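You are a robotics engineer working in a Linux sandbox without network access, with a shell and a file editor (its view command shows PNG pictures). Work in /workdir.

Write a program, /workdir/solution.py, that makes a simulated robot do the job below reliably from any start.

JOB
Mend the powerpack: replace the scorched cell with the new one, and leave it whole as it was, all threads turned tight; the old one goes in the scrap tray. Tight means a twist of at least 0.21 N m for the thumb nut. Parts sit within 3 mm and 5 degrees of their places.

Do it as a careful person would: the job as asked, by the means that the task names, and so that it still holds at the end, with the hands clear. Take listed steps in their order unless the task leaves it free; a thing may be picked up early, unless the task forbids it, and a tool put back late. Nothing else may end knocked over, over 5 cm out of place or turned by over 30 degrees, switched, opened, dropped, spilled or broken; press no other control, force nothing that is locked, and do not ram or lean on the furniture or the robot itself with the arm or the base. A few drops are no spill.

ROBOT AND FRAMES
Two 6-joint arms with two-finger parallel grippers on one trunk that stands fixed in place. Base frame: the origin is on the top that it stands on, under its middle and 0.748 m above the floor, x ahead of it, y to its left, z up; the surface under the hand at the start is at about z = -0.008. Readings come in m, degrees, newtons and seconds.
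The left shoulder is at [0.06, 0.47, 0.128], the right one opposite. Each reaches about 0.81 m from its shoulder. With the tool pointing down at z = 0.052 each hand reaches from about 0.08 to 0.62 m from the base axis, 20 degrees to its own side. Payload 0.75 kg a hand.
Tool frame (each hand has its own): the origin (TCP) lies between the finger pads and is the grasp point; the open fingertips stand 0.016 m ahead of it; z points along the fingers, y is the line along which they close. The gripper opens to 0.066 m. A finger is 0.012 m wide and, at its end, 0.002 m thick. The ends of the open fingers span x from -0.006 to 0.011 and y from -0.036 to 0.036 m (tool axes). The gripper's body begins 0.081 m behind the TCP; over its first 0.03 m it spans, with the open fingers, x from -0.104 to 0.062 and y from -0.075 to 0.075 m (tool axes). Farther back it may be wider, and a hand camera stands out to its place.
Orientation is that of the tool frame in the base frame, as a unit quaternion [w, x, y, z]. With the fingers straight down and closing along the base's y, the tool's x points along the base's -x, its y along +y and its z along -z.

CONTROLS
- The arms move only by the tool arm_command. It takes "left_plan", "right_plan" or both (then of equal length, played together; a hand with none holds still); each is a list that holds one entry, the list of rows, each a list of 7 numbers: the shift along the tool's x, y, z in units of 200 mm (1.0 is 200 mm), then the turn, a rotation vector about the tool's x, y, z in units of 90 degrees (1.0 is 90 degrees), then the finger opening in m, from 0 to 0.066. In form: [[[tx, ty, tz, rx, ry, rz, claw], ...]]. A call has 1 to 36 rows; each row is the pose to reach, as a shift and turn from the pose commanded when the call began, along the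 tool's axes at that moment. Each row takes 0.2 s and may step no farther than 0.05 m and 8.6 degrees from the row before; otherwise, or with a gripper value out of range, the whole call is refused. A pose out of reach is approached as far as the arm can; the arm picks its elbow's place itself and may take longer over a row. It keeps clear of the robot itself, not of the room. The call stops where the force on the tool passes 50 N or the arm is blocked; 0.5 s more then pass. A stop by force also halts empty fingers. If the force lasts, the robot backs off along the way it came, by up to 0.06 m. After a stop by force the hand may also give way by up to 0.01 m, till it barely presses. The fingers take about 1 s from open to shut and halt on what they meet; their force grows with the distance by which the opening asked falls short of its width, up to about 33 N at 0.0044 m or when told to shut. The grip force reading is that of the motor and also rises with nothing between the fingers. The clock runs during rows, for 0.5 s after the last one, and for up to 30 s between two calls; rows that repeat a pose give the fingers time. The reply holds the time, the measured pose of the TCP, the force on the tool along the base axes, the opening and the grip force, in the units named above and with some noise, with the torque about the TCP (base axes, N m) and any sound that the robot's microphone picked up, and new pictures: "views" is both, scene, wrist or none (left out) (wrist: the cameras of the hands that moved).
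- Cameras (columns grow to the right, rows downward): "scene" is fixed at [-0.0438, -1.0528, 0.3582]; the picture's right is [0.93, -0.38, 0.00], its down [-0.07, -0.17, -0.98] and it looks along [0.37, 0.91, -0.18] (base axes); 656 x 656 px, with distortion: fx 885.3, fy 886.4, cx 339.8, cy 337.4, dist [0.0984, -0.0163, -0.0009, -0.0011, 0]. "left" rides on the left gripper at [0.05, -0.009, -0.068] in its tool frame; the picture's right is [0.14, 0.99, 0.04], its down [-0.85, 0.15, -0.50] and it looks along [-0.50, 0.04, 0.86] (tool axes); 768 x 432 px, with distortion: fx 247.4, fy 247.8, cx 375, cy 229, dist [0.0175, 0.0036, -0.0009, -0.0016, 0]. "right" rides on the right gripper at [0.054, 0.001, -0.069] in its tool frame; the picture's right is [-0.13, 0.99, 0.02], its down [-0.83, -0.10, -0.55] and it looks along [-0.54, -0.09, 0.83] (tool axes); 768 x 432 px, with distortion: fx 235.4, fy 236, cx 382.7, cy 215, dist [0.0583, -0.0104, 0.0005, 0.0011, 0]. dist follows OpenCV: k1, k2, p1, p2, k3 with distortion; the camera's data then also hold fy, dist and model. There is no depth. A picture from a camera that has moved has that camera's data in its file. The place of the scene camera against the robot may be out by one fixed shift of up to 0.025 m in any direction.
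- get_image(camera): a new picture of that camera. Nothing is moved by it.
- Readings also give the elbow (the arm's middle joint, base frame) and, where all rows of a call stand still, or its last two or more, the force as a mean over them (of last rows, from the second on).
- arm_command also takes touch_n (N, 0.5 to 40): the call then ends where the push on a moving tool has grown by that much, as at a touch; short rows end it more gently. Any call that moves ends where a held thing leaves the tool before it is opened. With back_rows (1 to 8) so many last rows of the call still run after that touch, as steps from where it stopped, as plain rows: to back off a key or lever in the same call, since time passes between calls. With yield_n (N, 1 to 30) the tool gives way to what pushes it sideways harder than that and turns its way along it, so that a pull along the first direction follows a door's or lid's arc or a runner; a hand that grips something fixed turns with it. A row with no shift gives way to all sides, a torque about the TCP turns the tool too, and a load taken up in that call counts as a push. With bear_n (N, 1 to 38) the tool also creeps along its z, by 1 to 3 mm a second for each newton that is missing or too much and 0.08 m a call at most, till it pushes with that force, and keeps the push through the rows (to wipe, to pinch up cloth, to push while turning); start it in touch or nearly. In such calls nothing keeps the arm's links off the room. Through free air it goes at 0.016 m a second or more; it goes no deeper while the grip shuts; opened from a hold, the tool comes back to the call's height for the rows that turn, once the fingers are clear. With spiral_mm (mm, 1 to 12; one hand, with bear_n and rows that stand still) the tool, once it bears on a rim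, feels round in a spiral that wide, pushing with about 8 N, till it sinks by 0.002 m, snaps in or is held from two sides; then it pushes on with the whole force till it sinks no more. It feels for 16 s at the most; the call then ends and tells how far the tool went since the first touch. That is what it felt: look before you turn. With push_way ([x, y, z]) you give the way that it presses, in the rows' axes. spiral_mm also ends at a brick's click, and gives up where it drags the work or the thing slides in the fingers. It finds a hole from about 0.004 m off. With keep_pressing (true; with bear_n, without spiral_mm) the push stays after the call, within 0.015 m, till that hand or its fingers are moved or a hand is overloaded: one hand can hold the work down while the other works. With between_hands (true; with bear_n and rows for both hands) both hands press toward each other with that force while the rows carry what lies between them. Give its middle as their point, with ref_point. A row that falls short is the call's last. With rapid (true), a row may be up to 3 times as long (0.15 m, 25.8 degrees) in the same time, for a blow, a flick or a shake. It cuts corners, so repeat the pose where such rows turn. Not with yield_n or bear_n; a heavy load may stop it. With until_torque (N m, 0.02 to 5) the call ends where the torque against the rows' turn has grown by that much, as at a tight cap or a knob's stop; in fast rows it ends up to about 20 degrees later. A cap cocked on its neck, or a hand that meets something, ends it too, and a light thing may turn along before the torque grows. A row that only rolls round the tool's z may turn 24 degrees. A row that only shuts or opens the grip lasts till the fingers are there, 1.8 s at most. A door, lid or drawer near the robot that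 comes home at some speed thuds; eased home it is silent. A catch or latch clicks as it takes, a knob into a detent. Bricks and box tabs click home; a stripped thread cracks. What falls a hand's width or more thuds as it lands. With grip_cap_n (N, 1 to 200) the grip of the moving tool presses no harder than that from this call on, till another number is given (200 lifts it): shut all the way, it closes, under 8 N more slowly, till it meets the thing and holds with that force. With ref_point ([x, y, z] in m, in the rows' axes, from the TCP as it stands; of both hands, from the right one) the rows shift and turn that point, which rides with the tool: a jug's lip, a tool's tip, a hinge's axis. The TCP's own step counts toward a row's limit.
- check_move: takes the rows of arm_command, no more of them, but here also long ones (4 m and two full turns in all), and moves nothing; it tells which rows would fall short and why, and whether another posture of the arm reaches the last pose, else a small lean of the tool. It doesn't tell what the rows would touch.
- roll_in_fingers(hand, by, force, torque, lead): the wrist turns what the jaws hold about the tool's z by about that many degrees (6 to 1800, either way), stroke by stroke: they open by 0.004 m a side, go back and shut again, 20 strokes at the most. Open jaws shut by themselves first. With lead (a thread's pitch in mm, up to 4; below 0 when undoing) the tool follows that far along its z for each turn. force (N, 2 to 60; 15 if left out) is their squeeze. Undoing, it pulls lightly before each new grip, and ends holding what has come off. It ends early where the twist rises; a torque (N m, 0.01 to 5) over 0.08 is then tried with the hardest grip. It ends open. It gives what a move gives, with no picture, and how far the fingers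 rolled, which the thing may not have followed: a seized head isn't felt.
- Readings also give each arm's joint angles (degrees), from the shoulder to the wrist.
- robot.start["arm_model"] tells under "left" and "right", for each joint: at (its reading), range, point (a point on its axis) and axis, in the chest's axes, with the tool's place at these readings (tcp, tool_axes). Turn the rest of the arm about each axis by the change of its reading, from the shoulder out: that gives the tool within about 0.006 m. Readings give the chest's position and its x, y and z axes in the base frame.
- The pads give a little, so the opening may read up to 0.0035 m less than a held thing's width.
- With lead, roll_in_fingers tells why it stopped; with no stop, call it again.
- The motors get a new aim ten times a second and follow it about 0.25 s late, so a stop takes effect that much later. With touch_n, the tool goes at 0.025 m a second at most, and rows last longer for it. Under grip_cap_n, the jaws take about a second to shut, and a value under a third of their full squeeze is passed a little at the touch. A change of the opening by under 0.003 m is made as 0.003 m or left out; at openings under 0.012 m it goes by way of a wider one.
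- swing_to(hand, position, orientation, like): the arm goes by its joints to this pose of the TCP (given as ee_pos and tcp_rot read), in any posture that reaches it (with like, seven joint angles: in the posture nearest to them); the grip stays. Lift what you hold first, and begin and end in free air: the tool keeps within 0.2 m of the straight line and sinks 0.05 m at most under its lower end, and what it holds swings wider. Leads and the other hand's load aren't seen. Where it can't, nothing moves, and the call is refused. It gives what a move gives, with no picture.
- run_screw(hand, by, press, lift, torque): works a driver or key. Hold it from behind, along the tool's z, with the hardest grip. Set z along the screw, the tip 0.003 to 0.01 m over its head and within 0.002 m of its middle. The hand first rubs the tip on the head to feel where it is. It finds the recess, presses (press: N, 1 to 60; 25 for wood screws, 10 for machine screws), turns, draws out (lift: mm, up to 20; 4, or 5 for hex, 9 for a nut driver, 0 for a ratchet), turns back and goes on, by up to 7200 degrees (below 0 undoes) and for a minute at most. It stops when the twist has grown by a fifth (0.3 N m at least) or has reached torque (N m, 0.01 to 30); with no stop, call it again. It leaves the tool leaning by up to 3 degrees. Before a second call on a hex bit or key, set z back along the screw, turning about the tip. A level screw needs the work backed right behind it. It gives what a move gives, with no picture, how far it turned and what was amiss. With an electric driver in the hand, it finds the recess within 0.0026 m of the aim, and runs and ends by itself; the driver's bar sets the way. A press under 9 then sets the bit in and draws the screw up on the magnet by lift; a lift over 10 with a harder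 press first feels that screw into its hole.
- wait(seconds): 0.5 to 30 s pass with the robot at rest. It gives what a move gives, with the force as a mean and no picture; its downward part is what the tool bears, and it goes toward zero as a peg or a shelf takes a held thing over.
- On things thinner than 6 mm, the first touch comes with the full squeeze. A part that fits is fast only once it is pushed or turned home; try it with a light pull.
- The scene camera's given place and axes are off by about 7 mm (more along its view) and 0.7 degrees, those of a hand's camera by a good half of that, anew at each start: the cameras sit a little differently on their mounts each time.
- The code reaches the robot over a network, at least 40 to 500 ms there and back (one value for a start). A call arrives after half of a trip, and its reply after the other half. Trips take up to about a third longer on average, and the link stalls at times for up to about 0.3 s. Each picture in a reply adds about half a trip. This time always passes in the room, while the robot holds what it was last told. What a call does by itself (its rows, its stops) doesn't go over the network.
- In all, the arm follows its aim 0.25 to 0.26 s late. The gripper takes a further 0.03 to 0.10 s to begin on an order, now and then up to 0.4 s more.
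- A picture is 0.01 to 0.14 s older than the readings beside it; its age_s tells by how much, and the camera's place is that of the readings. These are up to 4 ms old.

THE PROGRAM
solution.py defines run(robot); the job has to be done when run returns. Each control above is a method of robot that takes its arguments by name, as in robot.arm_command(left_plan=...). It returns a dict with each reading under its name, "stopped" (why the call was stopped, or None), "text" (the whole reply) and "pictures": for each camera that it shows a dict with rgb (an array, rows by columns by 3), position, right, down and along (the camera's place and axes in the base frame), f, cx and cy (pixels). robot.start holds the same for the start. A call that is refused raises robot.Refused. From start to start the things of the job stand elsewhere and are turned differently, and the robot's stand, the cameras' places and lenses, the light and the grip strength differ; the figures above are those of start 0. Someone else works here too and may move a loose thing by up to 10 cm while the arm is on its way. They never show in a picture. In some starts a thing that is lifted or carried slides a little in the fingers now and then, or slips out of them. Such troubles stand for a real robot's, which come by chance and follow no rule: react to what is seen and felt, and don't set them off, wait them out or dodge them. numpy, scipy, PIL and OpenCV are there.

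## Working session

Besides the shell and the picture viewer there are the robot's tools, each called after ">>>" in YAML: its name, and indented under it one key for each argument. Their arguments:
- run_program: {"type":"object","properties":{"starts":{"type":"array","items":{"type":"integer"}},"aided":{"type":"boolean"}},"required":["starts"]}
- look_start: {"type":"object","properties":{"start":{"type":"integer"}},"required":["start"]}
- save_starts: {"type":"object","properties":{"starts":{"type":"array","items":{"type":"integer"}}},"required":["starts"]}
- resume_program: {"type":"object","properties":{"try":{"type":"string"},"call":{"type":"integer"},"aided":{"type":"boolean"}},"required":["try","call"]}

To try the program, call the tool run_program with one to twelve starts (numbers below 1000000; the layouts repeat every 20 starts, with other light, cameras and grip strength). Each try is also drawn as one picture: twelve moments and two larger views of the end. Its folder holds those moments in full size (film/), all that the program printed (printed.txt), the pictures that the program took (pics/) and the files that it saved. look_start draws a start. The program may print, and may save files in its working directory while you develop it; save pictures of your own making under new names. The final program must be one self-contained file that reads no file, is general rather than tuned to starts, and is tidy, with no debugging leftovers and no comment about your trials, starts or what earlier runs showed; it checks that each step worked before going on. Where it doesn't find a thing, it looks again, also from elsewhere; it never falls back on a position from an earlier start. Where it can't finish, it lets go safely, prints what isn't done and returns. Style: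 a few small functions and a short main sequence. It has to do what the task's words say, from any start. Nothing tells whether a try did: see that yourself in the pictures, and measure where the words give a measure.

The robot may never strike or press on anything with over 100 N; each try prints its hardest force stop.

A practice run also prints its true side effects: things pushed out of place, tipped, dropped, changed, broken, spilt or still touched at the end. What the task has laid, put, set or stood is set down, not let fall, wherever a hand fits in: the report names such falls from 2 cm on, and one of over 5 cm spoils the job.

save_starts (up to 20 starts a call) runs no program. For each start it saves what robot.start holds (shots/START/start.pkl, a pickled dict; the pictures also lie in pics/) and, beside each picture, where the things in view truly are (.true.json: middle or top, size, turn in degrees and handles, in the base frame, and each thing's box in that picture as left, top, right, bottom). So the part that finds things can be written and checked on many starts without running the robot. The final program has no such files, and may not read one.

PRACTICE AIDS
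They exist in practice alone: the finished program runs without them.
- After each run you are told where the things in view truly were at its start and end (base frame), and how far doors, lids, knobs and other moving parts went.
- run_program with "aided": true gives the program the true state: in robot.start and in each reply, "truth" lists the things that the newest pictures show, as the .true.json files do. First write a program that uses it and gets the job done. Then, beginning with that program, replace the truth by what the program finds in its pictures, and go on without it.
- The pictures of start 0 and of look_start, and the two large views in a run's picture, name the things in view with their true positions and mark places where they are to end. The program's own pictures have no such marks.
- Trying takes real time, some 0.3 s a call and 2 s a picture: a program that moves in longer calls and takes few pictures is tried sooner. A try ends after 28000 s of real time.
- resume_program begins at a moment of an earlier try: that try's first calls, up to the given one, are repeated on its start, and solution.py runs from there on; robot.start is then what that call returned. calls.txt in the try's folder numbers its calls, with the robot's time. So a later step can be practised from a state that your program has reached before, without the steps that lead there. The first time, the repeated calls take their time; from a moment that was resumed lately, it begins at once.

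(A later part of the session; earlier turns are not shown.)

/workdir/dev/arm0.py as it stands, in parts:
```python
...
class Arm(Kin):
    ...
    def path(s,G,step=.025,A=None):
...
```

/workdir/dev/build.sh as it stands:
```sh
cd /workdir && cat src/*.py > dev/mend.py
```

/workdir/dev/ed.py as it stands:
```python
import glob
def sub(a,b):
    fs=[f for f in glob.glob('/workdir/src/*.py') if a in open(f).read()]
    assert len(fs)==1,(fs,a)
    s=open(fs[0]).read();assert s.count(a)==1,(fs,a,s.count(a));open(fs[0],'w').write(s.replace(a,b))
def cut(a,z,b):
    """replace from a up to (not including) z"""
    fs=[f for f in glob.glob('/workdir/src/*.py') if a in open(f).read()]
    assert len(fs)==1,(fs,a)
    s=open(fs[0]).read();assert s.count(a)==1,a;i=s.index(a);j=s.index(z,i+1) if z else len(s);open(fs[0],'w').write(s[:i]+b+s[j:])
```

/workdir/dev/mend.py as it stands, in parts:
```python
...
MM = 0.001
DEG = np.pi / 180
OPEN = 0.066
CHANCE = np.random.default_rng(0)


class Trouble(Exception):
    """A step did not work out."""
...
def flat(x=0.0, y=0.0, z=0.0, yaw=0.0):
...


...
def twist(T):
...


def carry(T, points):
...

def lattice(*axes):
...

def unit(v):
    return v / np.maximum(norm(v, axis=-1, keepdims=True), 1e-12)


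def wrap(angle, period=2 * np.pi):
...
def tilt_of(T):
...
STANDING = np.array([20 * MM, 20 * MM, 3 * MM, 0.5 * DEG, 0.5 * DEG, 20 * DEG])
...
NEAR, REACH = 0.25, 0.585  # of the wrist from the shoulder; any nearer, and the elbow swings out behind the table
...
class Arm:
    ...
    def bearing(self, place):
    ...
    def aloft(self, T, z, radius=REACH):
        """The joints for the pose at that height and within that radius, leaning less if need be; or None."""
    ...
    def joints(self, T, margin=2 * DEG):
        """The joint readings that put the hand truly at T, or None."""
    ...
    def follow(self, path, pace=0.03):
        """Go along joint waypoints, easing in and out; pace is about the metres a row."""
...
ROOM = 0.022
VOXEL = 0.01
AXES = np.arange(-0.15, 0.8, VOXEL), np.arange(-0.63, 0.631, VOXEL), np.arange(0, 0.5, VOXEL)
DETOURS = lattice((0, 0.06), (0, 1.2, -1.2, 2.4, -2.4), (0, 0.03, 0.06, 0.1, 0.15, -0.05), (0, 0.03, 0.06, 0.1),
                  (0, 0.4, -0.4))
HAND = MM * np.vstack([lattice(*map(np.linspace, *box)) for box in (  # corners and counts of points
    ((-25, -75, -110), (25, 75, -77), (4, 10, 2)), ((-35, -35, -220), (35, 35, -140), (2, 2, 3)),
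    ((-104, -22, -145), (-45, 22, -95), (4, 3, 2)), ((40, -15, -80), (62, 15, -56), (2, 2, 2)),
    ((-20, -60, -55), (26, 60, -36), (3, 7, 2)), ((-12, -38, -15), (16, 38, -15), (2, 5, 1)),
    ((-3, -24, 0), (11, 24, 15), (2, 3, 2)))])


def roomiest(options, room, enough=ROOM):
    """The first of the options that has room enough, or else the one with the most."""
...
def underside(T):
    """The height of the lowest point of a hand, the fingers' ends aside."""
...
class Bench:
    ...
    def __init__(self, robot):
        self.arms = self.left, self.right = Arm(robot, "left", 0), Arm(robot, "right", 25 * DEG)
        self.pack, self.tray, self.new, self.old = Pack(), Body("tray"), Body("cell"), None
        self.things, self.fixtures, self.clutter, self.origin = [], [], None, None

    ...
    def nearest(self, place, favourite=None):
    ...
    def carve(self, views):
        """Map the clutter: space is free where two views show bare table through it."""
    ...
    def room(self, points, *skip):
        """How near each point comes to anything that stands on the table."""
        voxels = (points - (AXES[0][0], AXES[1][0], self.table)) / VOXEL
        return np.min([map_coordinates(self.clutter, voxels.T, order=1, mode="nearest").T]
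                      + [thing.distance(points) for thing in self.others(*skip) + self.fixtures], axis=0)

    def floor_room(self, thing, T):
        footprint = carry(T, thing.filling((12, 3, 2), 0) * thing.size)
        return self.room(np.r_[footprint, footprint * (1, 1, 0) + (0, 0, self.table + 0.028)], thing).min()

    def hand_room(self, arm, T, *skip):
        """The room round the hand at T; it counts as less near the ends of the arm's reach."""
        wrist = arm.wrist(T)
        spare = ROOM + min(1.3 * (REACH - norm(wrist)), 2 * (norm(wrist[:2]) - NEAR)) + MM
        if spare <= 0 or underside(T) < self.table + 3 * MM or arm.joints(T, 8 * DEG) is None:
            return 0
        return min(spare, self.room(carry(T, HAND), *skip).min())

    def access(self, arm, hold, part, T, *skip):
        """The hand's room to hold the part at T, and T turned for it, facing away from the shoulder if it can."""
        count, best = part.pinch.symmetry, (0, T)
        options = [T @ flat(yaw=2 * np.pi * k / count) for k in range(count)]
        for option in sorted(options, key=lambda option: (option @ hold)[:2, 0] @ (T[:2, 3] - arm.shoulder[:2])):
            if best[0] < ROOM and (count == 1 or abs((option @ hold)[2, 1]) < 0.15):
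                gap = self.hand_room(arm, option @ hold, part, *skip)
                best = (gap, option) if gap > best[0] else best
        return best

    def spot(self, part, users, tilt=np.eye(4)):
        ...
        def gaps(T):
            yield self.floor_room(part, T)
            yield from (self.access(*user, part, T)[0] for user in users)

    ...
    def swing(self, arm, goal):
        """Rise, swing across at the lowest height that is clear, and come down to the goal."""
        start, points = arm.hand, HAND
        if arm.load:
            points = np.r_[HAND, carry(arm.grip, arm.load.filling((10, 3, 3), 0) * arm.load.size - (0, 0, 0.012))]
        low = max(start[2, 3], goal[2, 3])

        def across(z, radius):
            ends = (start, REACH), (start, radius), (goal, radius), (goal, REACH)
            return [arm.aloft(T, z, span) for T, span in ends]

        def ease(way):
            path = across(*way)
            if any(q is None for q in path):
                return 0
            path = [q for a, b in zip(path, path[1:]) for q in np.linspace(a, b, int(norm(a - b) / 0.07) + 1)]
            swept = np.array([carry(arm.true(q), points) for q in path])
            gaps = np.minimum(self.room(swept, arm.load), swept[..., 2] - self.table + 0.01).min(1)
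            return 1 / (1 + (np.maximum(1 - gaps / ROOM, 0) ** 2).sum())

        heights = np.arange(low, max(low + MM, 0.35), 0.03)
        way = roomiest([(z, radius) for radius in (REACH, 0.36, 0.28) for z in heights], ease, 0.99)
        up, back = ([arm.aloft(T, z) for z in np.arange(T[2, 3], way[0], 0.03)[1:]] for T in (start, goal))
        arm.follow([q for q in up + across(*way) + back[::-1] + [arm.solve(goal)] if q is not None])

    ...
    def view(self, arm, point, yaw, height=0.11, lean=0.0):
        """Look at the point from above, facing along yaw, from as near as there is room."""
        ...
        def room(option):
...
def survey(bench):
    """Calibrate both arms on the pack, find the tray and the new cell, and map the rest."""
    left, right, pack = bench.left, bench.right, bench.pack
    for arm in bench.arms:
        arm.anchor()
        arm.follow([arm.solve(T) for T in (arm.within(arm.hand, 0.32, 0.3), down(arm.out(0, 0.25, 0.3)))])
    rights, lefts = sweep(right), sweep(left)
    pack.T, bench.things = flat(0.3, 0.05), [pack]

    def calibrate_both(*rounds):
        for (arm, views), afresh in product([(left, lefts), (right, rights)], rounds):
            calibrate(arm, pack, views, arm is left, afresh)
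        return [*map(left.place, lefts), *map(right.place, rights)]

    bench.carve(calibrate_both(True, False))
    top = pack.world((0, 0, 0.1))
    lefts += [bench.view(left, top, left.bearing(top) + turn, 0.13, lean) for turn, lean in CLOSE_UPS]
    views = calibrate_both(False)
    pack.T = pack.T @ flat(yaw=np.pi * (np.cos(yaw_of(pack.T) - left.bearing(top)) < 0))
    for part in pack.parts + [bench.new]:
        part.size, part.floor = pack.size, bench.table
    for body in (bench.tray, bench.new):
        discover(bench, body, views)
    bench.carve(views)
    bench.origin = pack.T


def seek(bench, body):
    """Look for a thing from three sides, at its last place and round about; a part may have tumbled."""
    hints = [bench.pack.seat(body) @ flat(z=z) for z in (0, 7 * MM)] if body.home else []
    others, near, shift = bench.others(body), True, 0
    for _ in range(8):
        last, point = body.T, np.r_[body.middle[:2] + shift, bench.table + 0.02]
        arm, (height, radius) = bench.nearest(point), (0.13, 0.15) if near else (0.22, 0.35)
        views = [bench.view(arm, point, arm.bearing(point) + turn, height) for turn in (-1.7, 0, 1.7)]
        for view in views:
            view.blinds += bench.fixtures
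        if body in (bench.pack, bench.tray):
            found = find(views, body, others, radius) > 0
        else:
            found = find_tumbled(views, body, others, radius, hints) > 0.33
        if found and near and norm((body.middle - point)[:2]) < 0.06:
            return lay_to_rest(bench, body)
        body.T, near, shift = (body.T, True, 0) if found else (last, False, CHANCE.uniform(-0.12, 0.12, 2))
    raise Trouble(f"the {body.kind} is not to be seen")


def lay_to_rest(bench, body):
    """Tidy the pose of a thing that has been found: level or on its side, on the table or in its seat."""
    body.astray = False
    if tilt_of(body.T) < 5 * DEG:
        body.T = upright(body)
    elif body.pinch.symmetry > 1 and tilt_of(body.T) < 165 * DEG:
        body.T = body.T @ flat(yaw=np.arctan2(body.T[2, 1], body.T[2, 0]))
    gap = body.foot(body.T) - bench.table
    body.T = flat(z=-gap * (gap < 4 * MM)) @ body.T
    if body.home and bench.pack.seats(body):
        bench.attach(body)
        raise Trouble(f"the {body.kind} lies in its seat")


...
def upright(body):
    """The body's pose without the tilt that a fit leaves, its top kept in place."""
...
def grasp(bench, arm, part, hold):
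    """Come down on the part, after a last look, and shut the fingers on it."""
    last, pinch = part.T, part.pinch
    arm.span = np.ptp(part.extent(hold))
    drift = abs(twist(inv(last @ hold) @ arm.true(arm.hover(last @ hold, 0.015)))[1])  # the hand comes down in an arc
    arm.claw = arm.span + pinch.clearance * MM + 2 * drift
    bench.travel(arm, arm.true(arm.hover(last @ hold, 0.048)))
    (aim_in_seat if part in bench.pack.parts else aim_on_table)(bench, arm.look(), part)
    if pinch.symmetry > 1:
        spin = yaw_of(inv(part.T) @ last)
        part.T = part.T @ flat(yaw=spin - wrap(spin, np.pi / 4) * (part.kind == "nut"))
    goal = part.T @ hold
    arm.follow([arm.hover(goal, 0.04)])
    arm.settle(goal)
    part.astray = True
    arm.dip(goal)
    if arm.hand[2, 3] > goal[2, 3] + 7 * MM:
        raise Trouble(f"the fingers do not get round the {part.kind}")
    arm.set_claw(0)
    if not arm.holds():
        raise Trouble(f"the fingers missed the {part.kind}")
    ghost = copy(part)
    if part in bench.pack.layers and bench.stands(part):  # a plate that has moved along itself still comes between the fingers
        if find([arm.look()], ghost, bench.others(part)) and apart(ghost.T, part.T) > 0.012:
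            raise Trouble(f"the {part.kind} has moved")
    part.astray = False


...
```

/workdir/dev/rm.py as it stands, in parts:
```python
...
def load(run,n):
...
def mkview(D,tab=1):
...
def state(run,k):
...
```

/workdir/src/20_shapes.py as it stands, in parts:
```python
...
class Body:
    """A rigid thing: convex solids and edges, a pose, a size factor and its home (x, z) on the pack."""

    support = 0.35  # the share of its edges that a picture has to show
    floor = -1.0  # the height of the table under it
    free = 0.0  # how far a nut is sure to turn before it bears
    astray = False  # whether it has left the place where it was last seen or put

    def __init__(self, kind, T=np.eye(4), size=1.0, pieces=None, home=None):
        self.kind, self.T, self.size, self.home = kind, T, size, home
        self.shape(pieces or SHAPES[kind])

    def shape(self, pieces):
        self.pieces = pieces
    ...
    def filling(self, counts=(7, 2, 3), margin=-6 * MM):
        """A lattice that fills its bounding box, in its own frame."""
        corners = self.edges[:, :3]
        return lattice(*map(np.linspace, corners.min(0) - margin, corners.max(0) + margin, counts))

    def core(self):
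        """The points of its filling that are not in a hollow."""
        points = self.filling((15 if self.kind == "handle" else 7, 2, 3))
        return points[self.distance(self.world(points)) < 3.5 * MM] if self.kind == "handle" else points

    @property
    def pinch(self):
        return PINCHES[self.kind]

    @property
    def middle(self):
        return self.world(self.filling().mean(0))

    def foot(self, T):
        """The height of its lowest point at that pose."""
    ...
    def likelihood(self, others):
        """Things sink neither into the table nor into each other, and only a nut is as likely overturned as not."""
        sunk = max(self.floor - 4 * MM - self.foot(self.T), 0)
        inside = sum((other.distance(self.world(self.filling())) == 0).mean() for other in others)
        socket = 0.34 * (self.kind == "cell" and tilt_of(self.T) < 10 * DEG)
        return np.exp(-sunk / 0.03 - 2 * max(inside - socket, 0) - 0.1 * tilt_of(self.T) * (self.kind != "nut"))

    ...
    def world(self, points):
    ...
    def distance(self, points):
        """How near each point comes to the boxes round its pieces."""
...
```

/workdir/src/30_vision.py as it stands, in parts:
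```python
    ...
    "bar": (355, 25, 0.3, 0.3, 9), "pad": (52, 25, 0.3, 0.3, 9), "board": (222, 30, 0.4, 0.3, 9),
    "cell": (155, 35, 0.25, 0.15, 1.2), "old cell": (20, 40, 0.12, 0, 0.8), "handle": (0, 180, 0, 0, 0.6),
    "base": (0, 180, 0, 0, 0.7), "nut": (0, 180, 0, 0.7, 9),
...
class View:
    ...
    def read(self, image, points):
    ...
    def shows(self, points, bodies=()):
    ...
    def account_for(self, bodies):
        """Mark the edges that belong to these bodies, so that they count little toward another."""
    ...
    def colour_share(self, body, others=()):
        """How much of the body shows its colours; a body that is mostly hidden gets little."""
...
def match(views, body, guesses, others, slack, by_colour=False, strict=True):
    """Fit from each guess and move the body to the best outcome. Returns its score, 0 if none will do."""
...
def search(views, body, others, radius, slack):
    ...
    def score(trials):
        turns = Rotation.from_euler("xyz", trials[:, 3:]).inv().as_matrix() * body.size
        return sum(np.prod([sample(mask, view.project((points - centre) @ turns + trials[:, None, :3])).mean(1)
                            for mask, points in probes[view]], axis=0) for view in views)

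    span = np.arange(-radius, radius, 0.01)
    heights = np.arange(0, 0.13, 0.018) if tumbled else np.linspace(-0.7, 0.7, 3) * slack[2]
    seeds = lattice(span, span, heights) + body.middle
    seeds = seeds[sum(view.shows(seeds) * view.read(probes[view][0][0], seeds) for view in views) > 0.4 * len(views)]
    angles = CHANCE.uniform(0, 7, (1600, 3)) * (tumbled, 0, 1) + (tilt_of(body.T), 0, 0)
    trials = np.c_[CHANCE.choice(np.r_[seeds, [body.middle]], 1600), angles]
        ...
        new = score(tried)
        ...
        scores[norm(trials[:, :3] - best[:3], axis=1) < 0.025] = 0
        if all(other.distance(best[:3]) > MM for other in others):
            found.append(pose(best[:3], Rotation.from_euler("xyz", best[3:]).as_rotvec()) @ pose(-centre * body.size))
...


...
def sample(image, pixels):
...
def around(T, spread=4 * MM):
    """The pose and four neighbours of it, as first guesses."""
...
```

View /tmp/a.png

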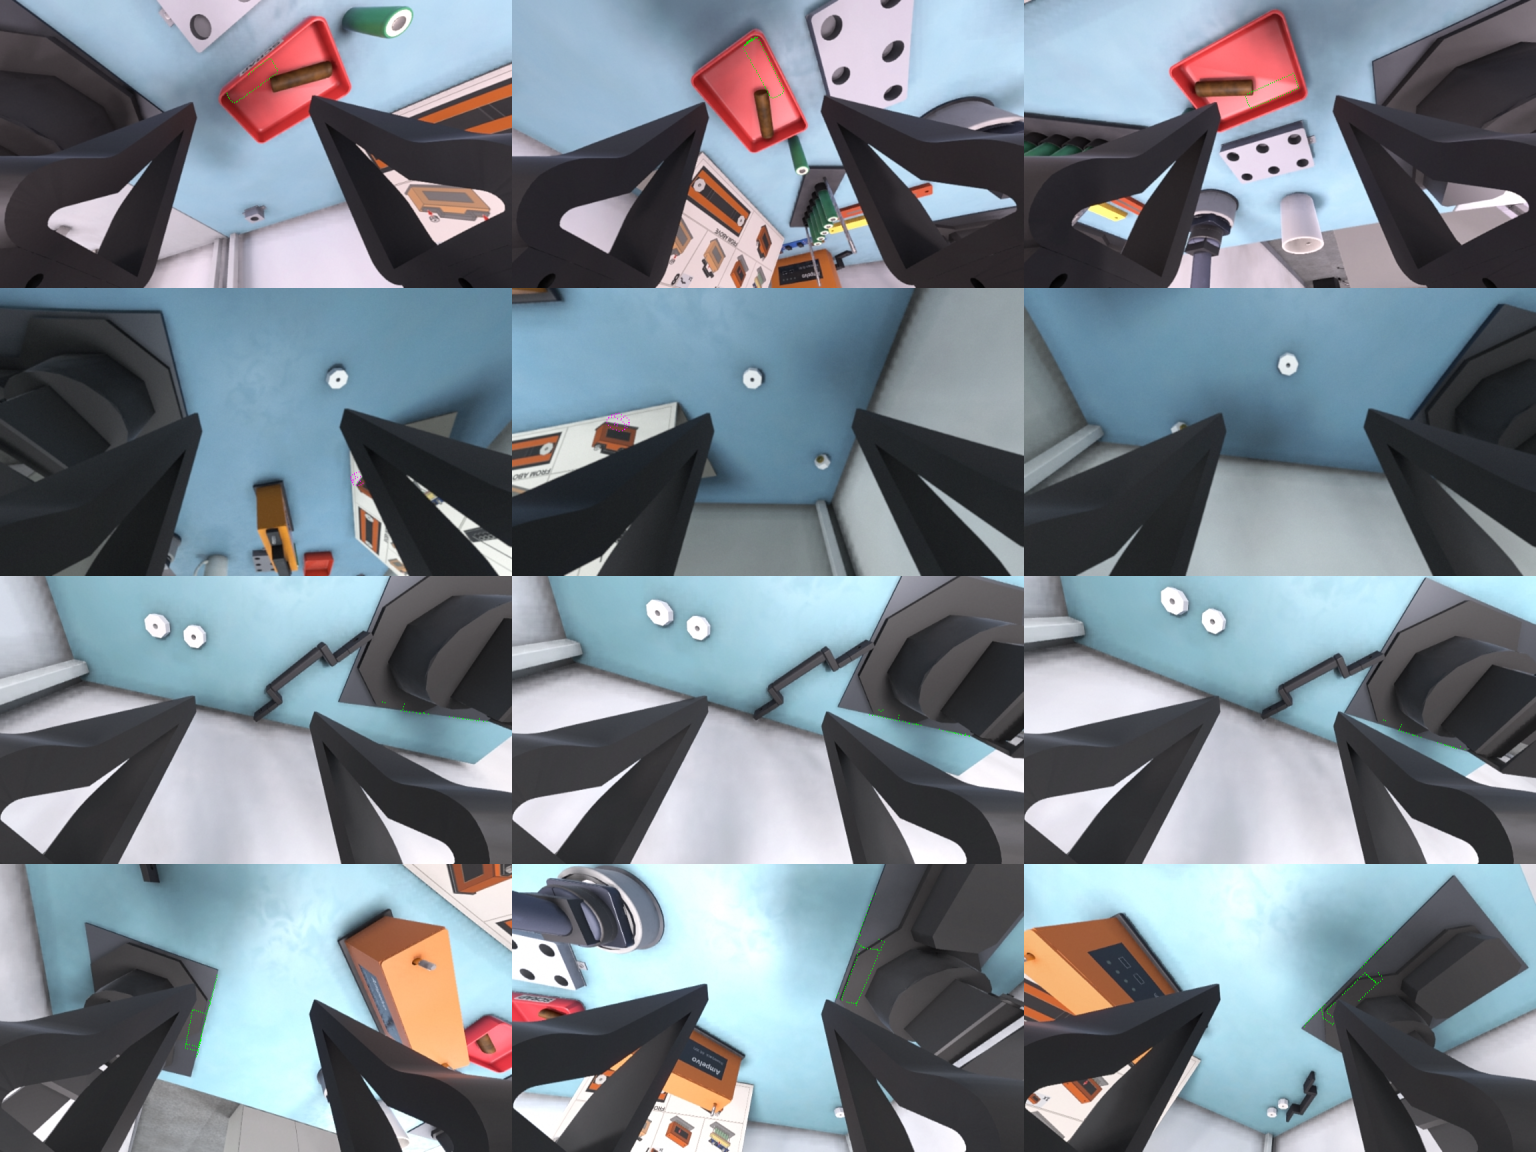

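```bash
cd /workdir/dev; cat > t2.py <<'E'
from rm import *
np.set_printoptions(precision=2)
for d in sorted(glob.glob('/workdir/runs/05*')):
    if not os.path.exists(d+'/state10.pkl') or not os.path.exists(d+'/state9.pkl'):continue
    run=os.path.basename(d);n,p,B=state(run,10)
    if not B.old or run.endswith('90'):continue
    v=mkview(load(run,p)[0]);o=B.old;hsv=cv2.cvtColor(v.rgb,cv2.COLOR_RGB2HSV);hsv[...,0]=wrap(hsv[...,0],360);hsv[...,2]=np.cbrt(((v.rgb+5)/(v.table+5)).prod(2))
    P=o.world(o.filling((3,3,12)));Q=B.tray.world(B.tray.filling((9,9,3)));Q=Q[v.shows(Q,[o])];P=P[v.shows(P)]
    a=v.read(hsv,P);b=v.read(hsv,Q)
    print(run[4:],'cell h',np.quantile(a[:,0],(.15,.5,.85)).round(),'s',np.quantile(a[:,1],(.15,.5)),'b',np.quantile(a[:,2],(.5,.85)),'tray h',np.quantile(b[:,0],(.5,.95)).round(),'b',np.quantile(b[:,2],(.05,.5)))
E
python t2.py
```

```text
start62 cell h [24. 25. 28.] s [0.45 0.57] b [0.37 0.39] tray h [11. 11.] b [0.22 0.41]
start65 cell h [ 9. 12. 14.] s [0.37 0.53] b [0.26 0.4 ] tray h [-11.  -8.] b [0.23 0.51]
start63 cell h [27. 30. 32.] s [0.57 0.62] b [0.29 0.34] tray h [8. 9.] b [0.27 0.52]
start66 cell h [ 7. 10. 13.] s [0.34 0.59] b [0.15 0.28] tray h [11. 12.] b [0.15 0.32]
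start68 cell h [22. 26. 29.] s [0.27 0.67] b [0.14 0.26] tray h [14. 15.] b [0.2  0.39]
start72 cell h [16. 20. 22.] s [0.39 0.58] b [0.14 0.18] tray h [-7. -5.] b [0.24 0.39]
start77 cell h [10. 12. 15.] s [0.3  0.52] b [0.24 0.4 ] tray h [-3. -1.] b [0.26 0.52]
start61 cell h [10. 15. 18.] s [0.19 0.48] b [0.19 0.33] tray h [ 9. 11.] b [0.19 0.39]
start69 cell h [20. 21. 23.] s [0.5  0.55] b [0.33 0.38] tray h [4. 5.] b [0.28 0.59]
start70 cell h [16. 19. 21.] s [0.48 0.6 ] b [0.37 0.46] tray h [-3. -1.] b [0.36 0.67]
start71 cell h [15. 18. 20.] s [0.48 0.52] b [0.28 0.32] tray h [7. 7.] b [0.28 0.59]
start73 cell h [15. 17. 19.] s [0.3  0.49] b [0.35 0.39] tray h [7. 8.] b [0.23 0.45]
start74 cell h [29. 31. 39.] s [0.39 0.62] b [0.33 0.43] tray h [3. 4.] b [0.36 0.54]
start78 cell h [20. 23. 25.] s [0.23 0.55] b [0.24 0.44] tray h [3. 5.] b [0.24 0.59]
start79 cell h [24. 28. 30.] s [0.41 0.6 ] b [0.18 0.27] tray h [-2.  1.] b [0.19 0.48]
start84 cell h [14. 17. 29.] s [0.26 0.51] b [0.2  0.36] tray h [-3. -3.] b [0.26 0.45]
start95 cell h [12. 16. 28.] s [0.22 0.54] b [0.15 0.33] tray h [14. 15.] b [0.15 0.48]
start99 cell h [25. 29. 33.] s [0.24 0.56] b [0.24 0.41] tray h [10. 11.] b [0.18 0.51]
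```

```bash
cd /workdir/dev; python - <<'E'
from ed import *
cut("    def core(self):","    @property\n    def pinch",'''    def core(self):
        """Points inside it, in its own frame; only the handle fills little of its bounding box."""
        if self.kind != "handle":
            return self.filling()
        points = self.filling((15, 2, 3))
        return points[self.distance(self.world(points)) < 3.5 * MM]

    def may_lie_at(self, points):
        return np.ones(len(points), bool) if self.ground is None else sample(self.ground, voxel(points)[:, 1::-1]) > 0

''')
sub('''    free = 0.0  # how far''','''    ground = None  # the map of the places where it can get to
    free = 0.0  # how far''')
cut("VOXEL = 0.01\n","DETOURS =","")
sub('''OPEN = 0.066
''','''OPEN = 0.066
VOXEL = 0.01
AXES = np.arange(-0.15, 0.8, VOXEL), np.arange(-0.63, 0.72, VOXEL), np.arange(0, 0.5, VOXEL)
''')
sub('''def unit(v):''','''def voxel(points):
    return (points - [axis[0] for axis in AXES]) / VOXEL


def unit(v):''')
sub("voxels = (points - (AXES[0][0], AXES[1][0], self.table)) / VOXEL","voxels = voxel(points - (0, 0, self.table))")
sub('''        inside = sum((other.distance(self.world(self.filling())) == 0).mean() for other in others)
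''','''        points = self.world(self.core())
        inside = sum((other.distance(points) == 0).mean() for other in others) + 1 - self.may_lie_at(points).mean()
''')
sub('''    seeds = seeds[sum(''','''    seeds = seeds[body.may_lie_at(seeds)]
    seeds = seeds[sum(''')
sub("if all(other.distance(best[:3]) > MM for other in others):","if body.may_lie_at(best[None, :3]) and all(other.distance(best[:3]) > MM for other in others):")
sub('"old cell": (20, 40, 0.12, 0, 0.8)','"old cell": (22, 24, 0.12, 0, 0.7)')
sub('''    def floor_room(self, thing, T):''','''    def open_ground(self):
        """The map of the places on the table that loose parts can get to."""
        places = lattice(*AXES[:2], [0]).reshape(len(AXES[0]), -1, 3)
        off_robot = np.min([fixture.distance(places) for fixture in self.fixtures], axis=0) > 0
        return np.uint8(off_robot & (distance_transform_edt(self.clutter[..., 3] < 0, VOXEL) < 0.03))

    def floor_room(self, thing, T):''')
sub('''    bench.carve(views)
    bench.origin = pack.T
''','''    bench.carve(views)
    for part in pack.parts + [bench.new]:
        part.ground = bench.open_ground()
    bench.origin = pack.T
''')
sub("lattice((0, 0.06), (0, 1.2","lattice((0, 0.06, 0.12), (0, 1.2")
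sub("(0, 0.03, 0.06, 0.1, 0.15, -0.05), (0, 0.03, 0.06, 0.1),\n                  (0, 0.4, -0.4))","(0, 0.03, 0.06, 0.1, 0.15, -0.05),\n                  (0, 0.03, 0.06, 0.1), (0, 0.4, -0.4))")
cut("    for _ in range(8):\n        last, point","def lay_to_rest",'''    for sure in np.linspace(0.45, 0.33, 8):
        last, point = body.T, np.r_[body.middle[:2] + shift, bench.table + 0.02]
        arm, (height, radius) = bench.nearest(point), (0.13, 0.15) if near else (0.22, 0.35)
        views = [bench.view(arm, point, arm.bearing(point) + turn, height) for turn in (-1.7, 0, 1.7)]
        score = (find_tumbled if body.kind not in ("pack", "tray") else find)(views, body, others, radius, hints=hints)
        centred = near and norm((body.middle - point)[:2]) < 0.06
        if centred and score > sure:
            return lay_to_rest(bench, body)
        near = score > 0.33 and not centred
        body.T, shift = (body.T, 0) if near else (last, CHANCE.uniform(-0.12, 0.12, 2))
    raise Trouble(f"the {body.kind} is not to be seen")


''')
# hand model, snags
cut("    def hand_room(self, arm, T, *skip):","    def access(",'''    def hand_room(self, arm, T, *skip, spread=0.0):
        """The room round the hand at T; it counts as less near the ends of the arm's reach."""
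        wrist = arm.wrist(T)
        spare = ROOM + min(1.3 * (REACH - norm(wrist)), 2 * (norm(wrist[:2]) - NEAR)) + MM
        if spare <= 0 or underside(T) < self.table + 3 * MM or arm.joints(T, 8 * DEG) is None:
            return 0
        if any(norm(carry(T, HAND) - carry(snag, HAND), axis=1).max() < 0.015 for snag in self.snags):
            spare = min(spare, 2.1 * MM)
        return min(spare, self.room(carry(T, HAND + spread * SPREADING), *skip).min())

''')
sub('''    ((-3, -24, 0), (11, 24, 15), (2, 3, 2)))])
''','''    ((-3, -24, 0), (11, 24, 15), (2, 3, 2)))])
SPREADING = np.sign(HAND) * (0, 1, 0) * (HAND[:, 2:] > -0.056)  # how they move as the fingers open past 44 mm
''')
sub('''        options = [T @ flat(yaw=2 * np.pi * k / count) for k in range(count)]
''','''        spread = min(part.edges[:, 1].max() * part.size + 11 * MM, OPEN / 2) - 22 * MM
        options = [T @ flat(yaw=2 * np.pi * k / count) for k in range(count)]
''')
sub("gap = self.hand_room(arm, option @ hold, part, *skip)","gap = self.hand_room(arm, option @ hold, part, *skip, spread=spread * (count == 1))")
sub("self.things, self.fixtures, self.clutter, self.origin = [], [], None, None","self.things, self.fixtures, self.snags, self.clutter, self.origin = [], [], [], None, None")
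sub('''        raise Trouble(f"the fingers do not get round the {part.kind}")''','''        bench.snags.append(goal)
        raise Trouble(f"the fingers do not get round the {part.kind}")''')
sub("            yield self.floor_room(part, T)\n","            yield self.floor_room(part, T) / (2.5 if tilt_of(tilt) > DEG else 1)\n")
# sloping carry
cut("        low = max(start[2, 3], goal[2, 3])\n","        def ease(way):",'''
        def across(first, last, radius):
            ends = (start, first, REACH), (start, first, radius), (goal, last, radius), (goal, last, REACH)
            return [arm.aloft(*end) for end in ends]

''')
cut("        heights = np.arange(low, max(low + MM","        arm.follow([q for q in up",'''        ends = np.array([start[2, 3], goal[2, 3]])
        slopes = [(*np.maximum(ends + 0.025, z), REACH) for z in np.arange(ends.min(), ends.max(), 0.03) if arm.load]
        heights = np.arange(ends.max(), max(ends.max() + MM, 0.35), 0.03)
        way = roomiest(slopes + [(z, z, radius) for radius in (REACH, 0.36, 0.28) for z in heights], ease, 0.99)
        up, back = ([arm.aloft(T, z) for z in np.arange(T[2, 3], top, 0.03)[1:]] for T, top in zip((start, goal), way))
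''')
sub("Rise, swing across at the lowest height that is clear, and come down to the goal.","Rise, swing across by the lowest way that is clear, and come down to the goal.")
E
sh build.sh; cat > t3.py <<'E'
from rm import *
for r,n in[('059_start93',k) for k in(59,65,71,77)]:
    D,ms=load(r,n);v=mkview(D);b,T0,g,o,a,k,s=ms[0];T=load(r,n-1)[1][0][0].T;b.T=T;b.T=T=upright(b);v.account_for(o)
    for G in([T],around(T,1.5*MM),around(T),[T@flat(z=z*MM) for z in(-3,3)]):
        b.T=T;print(n,round(s,2),round(match([v],b,G,o,STANDING,True,False),2),twist(inv(T)@b.T)[:3]*1e3,round(v.colour_share(b,o),2),end=' | ')
    print()
E
python t3.py
```

```text
59 0.78 0.71 [ 0.4 -0.1  0.1] 1.0 | 59 0.78 0.71 [ 0.4 -0.1  0.1] 1.0 | 59 0.78 0.71 [ 0.4 -0.1  0.1] 1.0 | 59 0.78 0.71 [ 0.3 -0.1  0.1] 1.0 | 
65 0.77 0.72 [-0.1  2.9 -0.1] 1.0 | 65 0.77 0.72 [-0.1  2.9 -0.1] 1.0 | 65 0.77 0.72 [-0.1  2.9 -0.1] 1.0 | 65 0.77 0.72 [-0.1  2.9 -0.1] 1.0 | 
71 0.77 0.71 [-0.   0.2 -0.1] 1.0 | 71 0.77 0.71 [-0.   0.2 -0.1] 1.0 | 71 0.77 0.71 [-0.   0.2 -0.1] 1.0 | 71 0.77 0.71 [-0.   0.2 -0.1] 1.0 | 
77 0.75 0.71 [0.4 0.1 0.2] 1.0 | 77 0.75 0.71 [0.4 0.1 0.2] 1.0 | 77 0.75 0.71 [0.4 0.1 0.2] 1.0 | 77 0.75 0.71 [0.4 0.1 0.2] 1.0 | 
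```

```bash
cd /workdir; ls; ls dev; wc -l src/*.py; cat dev/build.sh; cat dev/go.sh
```

```text
dev
pics
runs
shots
snap
solution.py
src
src_bak_058
start0
__pycache__
a1.py
a2.py
a3.py
a4.py
a5.py
a6.py
a7.py
a8.py
aims.py
arm0.py
big.py
build.sh
c.py
calls.py
chaos.py
common.py
dmap.py
dry.py
dry.sh
drymap.py
ed.py
exp15.py
exp18.py
exp20.py
exp38.py
exp52.py
exp56.py
exp57.py
fit2.py
g1.py
go.sh
l.py
lg.sh
log.sh
mend.py
mkstates.py
ortho.py
ov.py
peek.py
rec.py
resurvey.py
rm.py
seeks.sh
seeks2.sh
shapefit.py
sheet.py
show.py
show_seek.py
states
sum.py
sv.py
t1.py
t10.py
t11.py
t12.py
t13.py
t2.py
t3.py
t4.py
t5.py
t6.py
t7.py
t8.py
t9.py
t_cam.py
t_cam2.py
t_ends.py
t_find.py
t_fp.py
t_held.py
t_len.py
t_pk.py
t_pk2.py
t_room.py
t_seek.py
t_spot.py
t_spot2.py
t_stud.py
t_tray.py
t_tumble.py
tracing.py
vis0.py
  108 src/10_geometry.py
  244 src/20_shapes.py
  236 src/30_vision.py
  249 src/40_arm.py
   66 src/45_calib.py
  235 src/50_bench.py
  134 src/55_survey.py
  342 src/60_skills.py
  122 src/70_job.py
 1736 total
cd /workdir && cat src/*.py > dev/mend.py
# go.sh [RUN STEP] [stop] : write the dev solution; env SKIP=list of steps to skip
sh /workdir/dev/build.sh; cd /workdir; S=/workdir/snap/$(date +%d%H%M%S); mkdir -p $S; cp dev/mend.py dev/tracing.py $S
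A=""; if [ -n "$2" ]; then D=$(basename $(ls -d runs/$1* | head -1)); A=",resume=('$D',$2)"; [ -n "$3" ] && A="$A,stop=$3"; grep "STEP $2 " runs/$D/log.txt; fi
printf "import sys; sys.path[:0]=['$S','/workdir/dev']\nimport tracing\ndef run(robot): tracing.run(robot$A,skip=[$SKIP])\n" > solution.py
```

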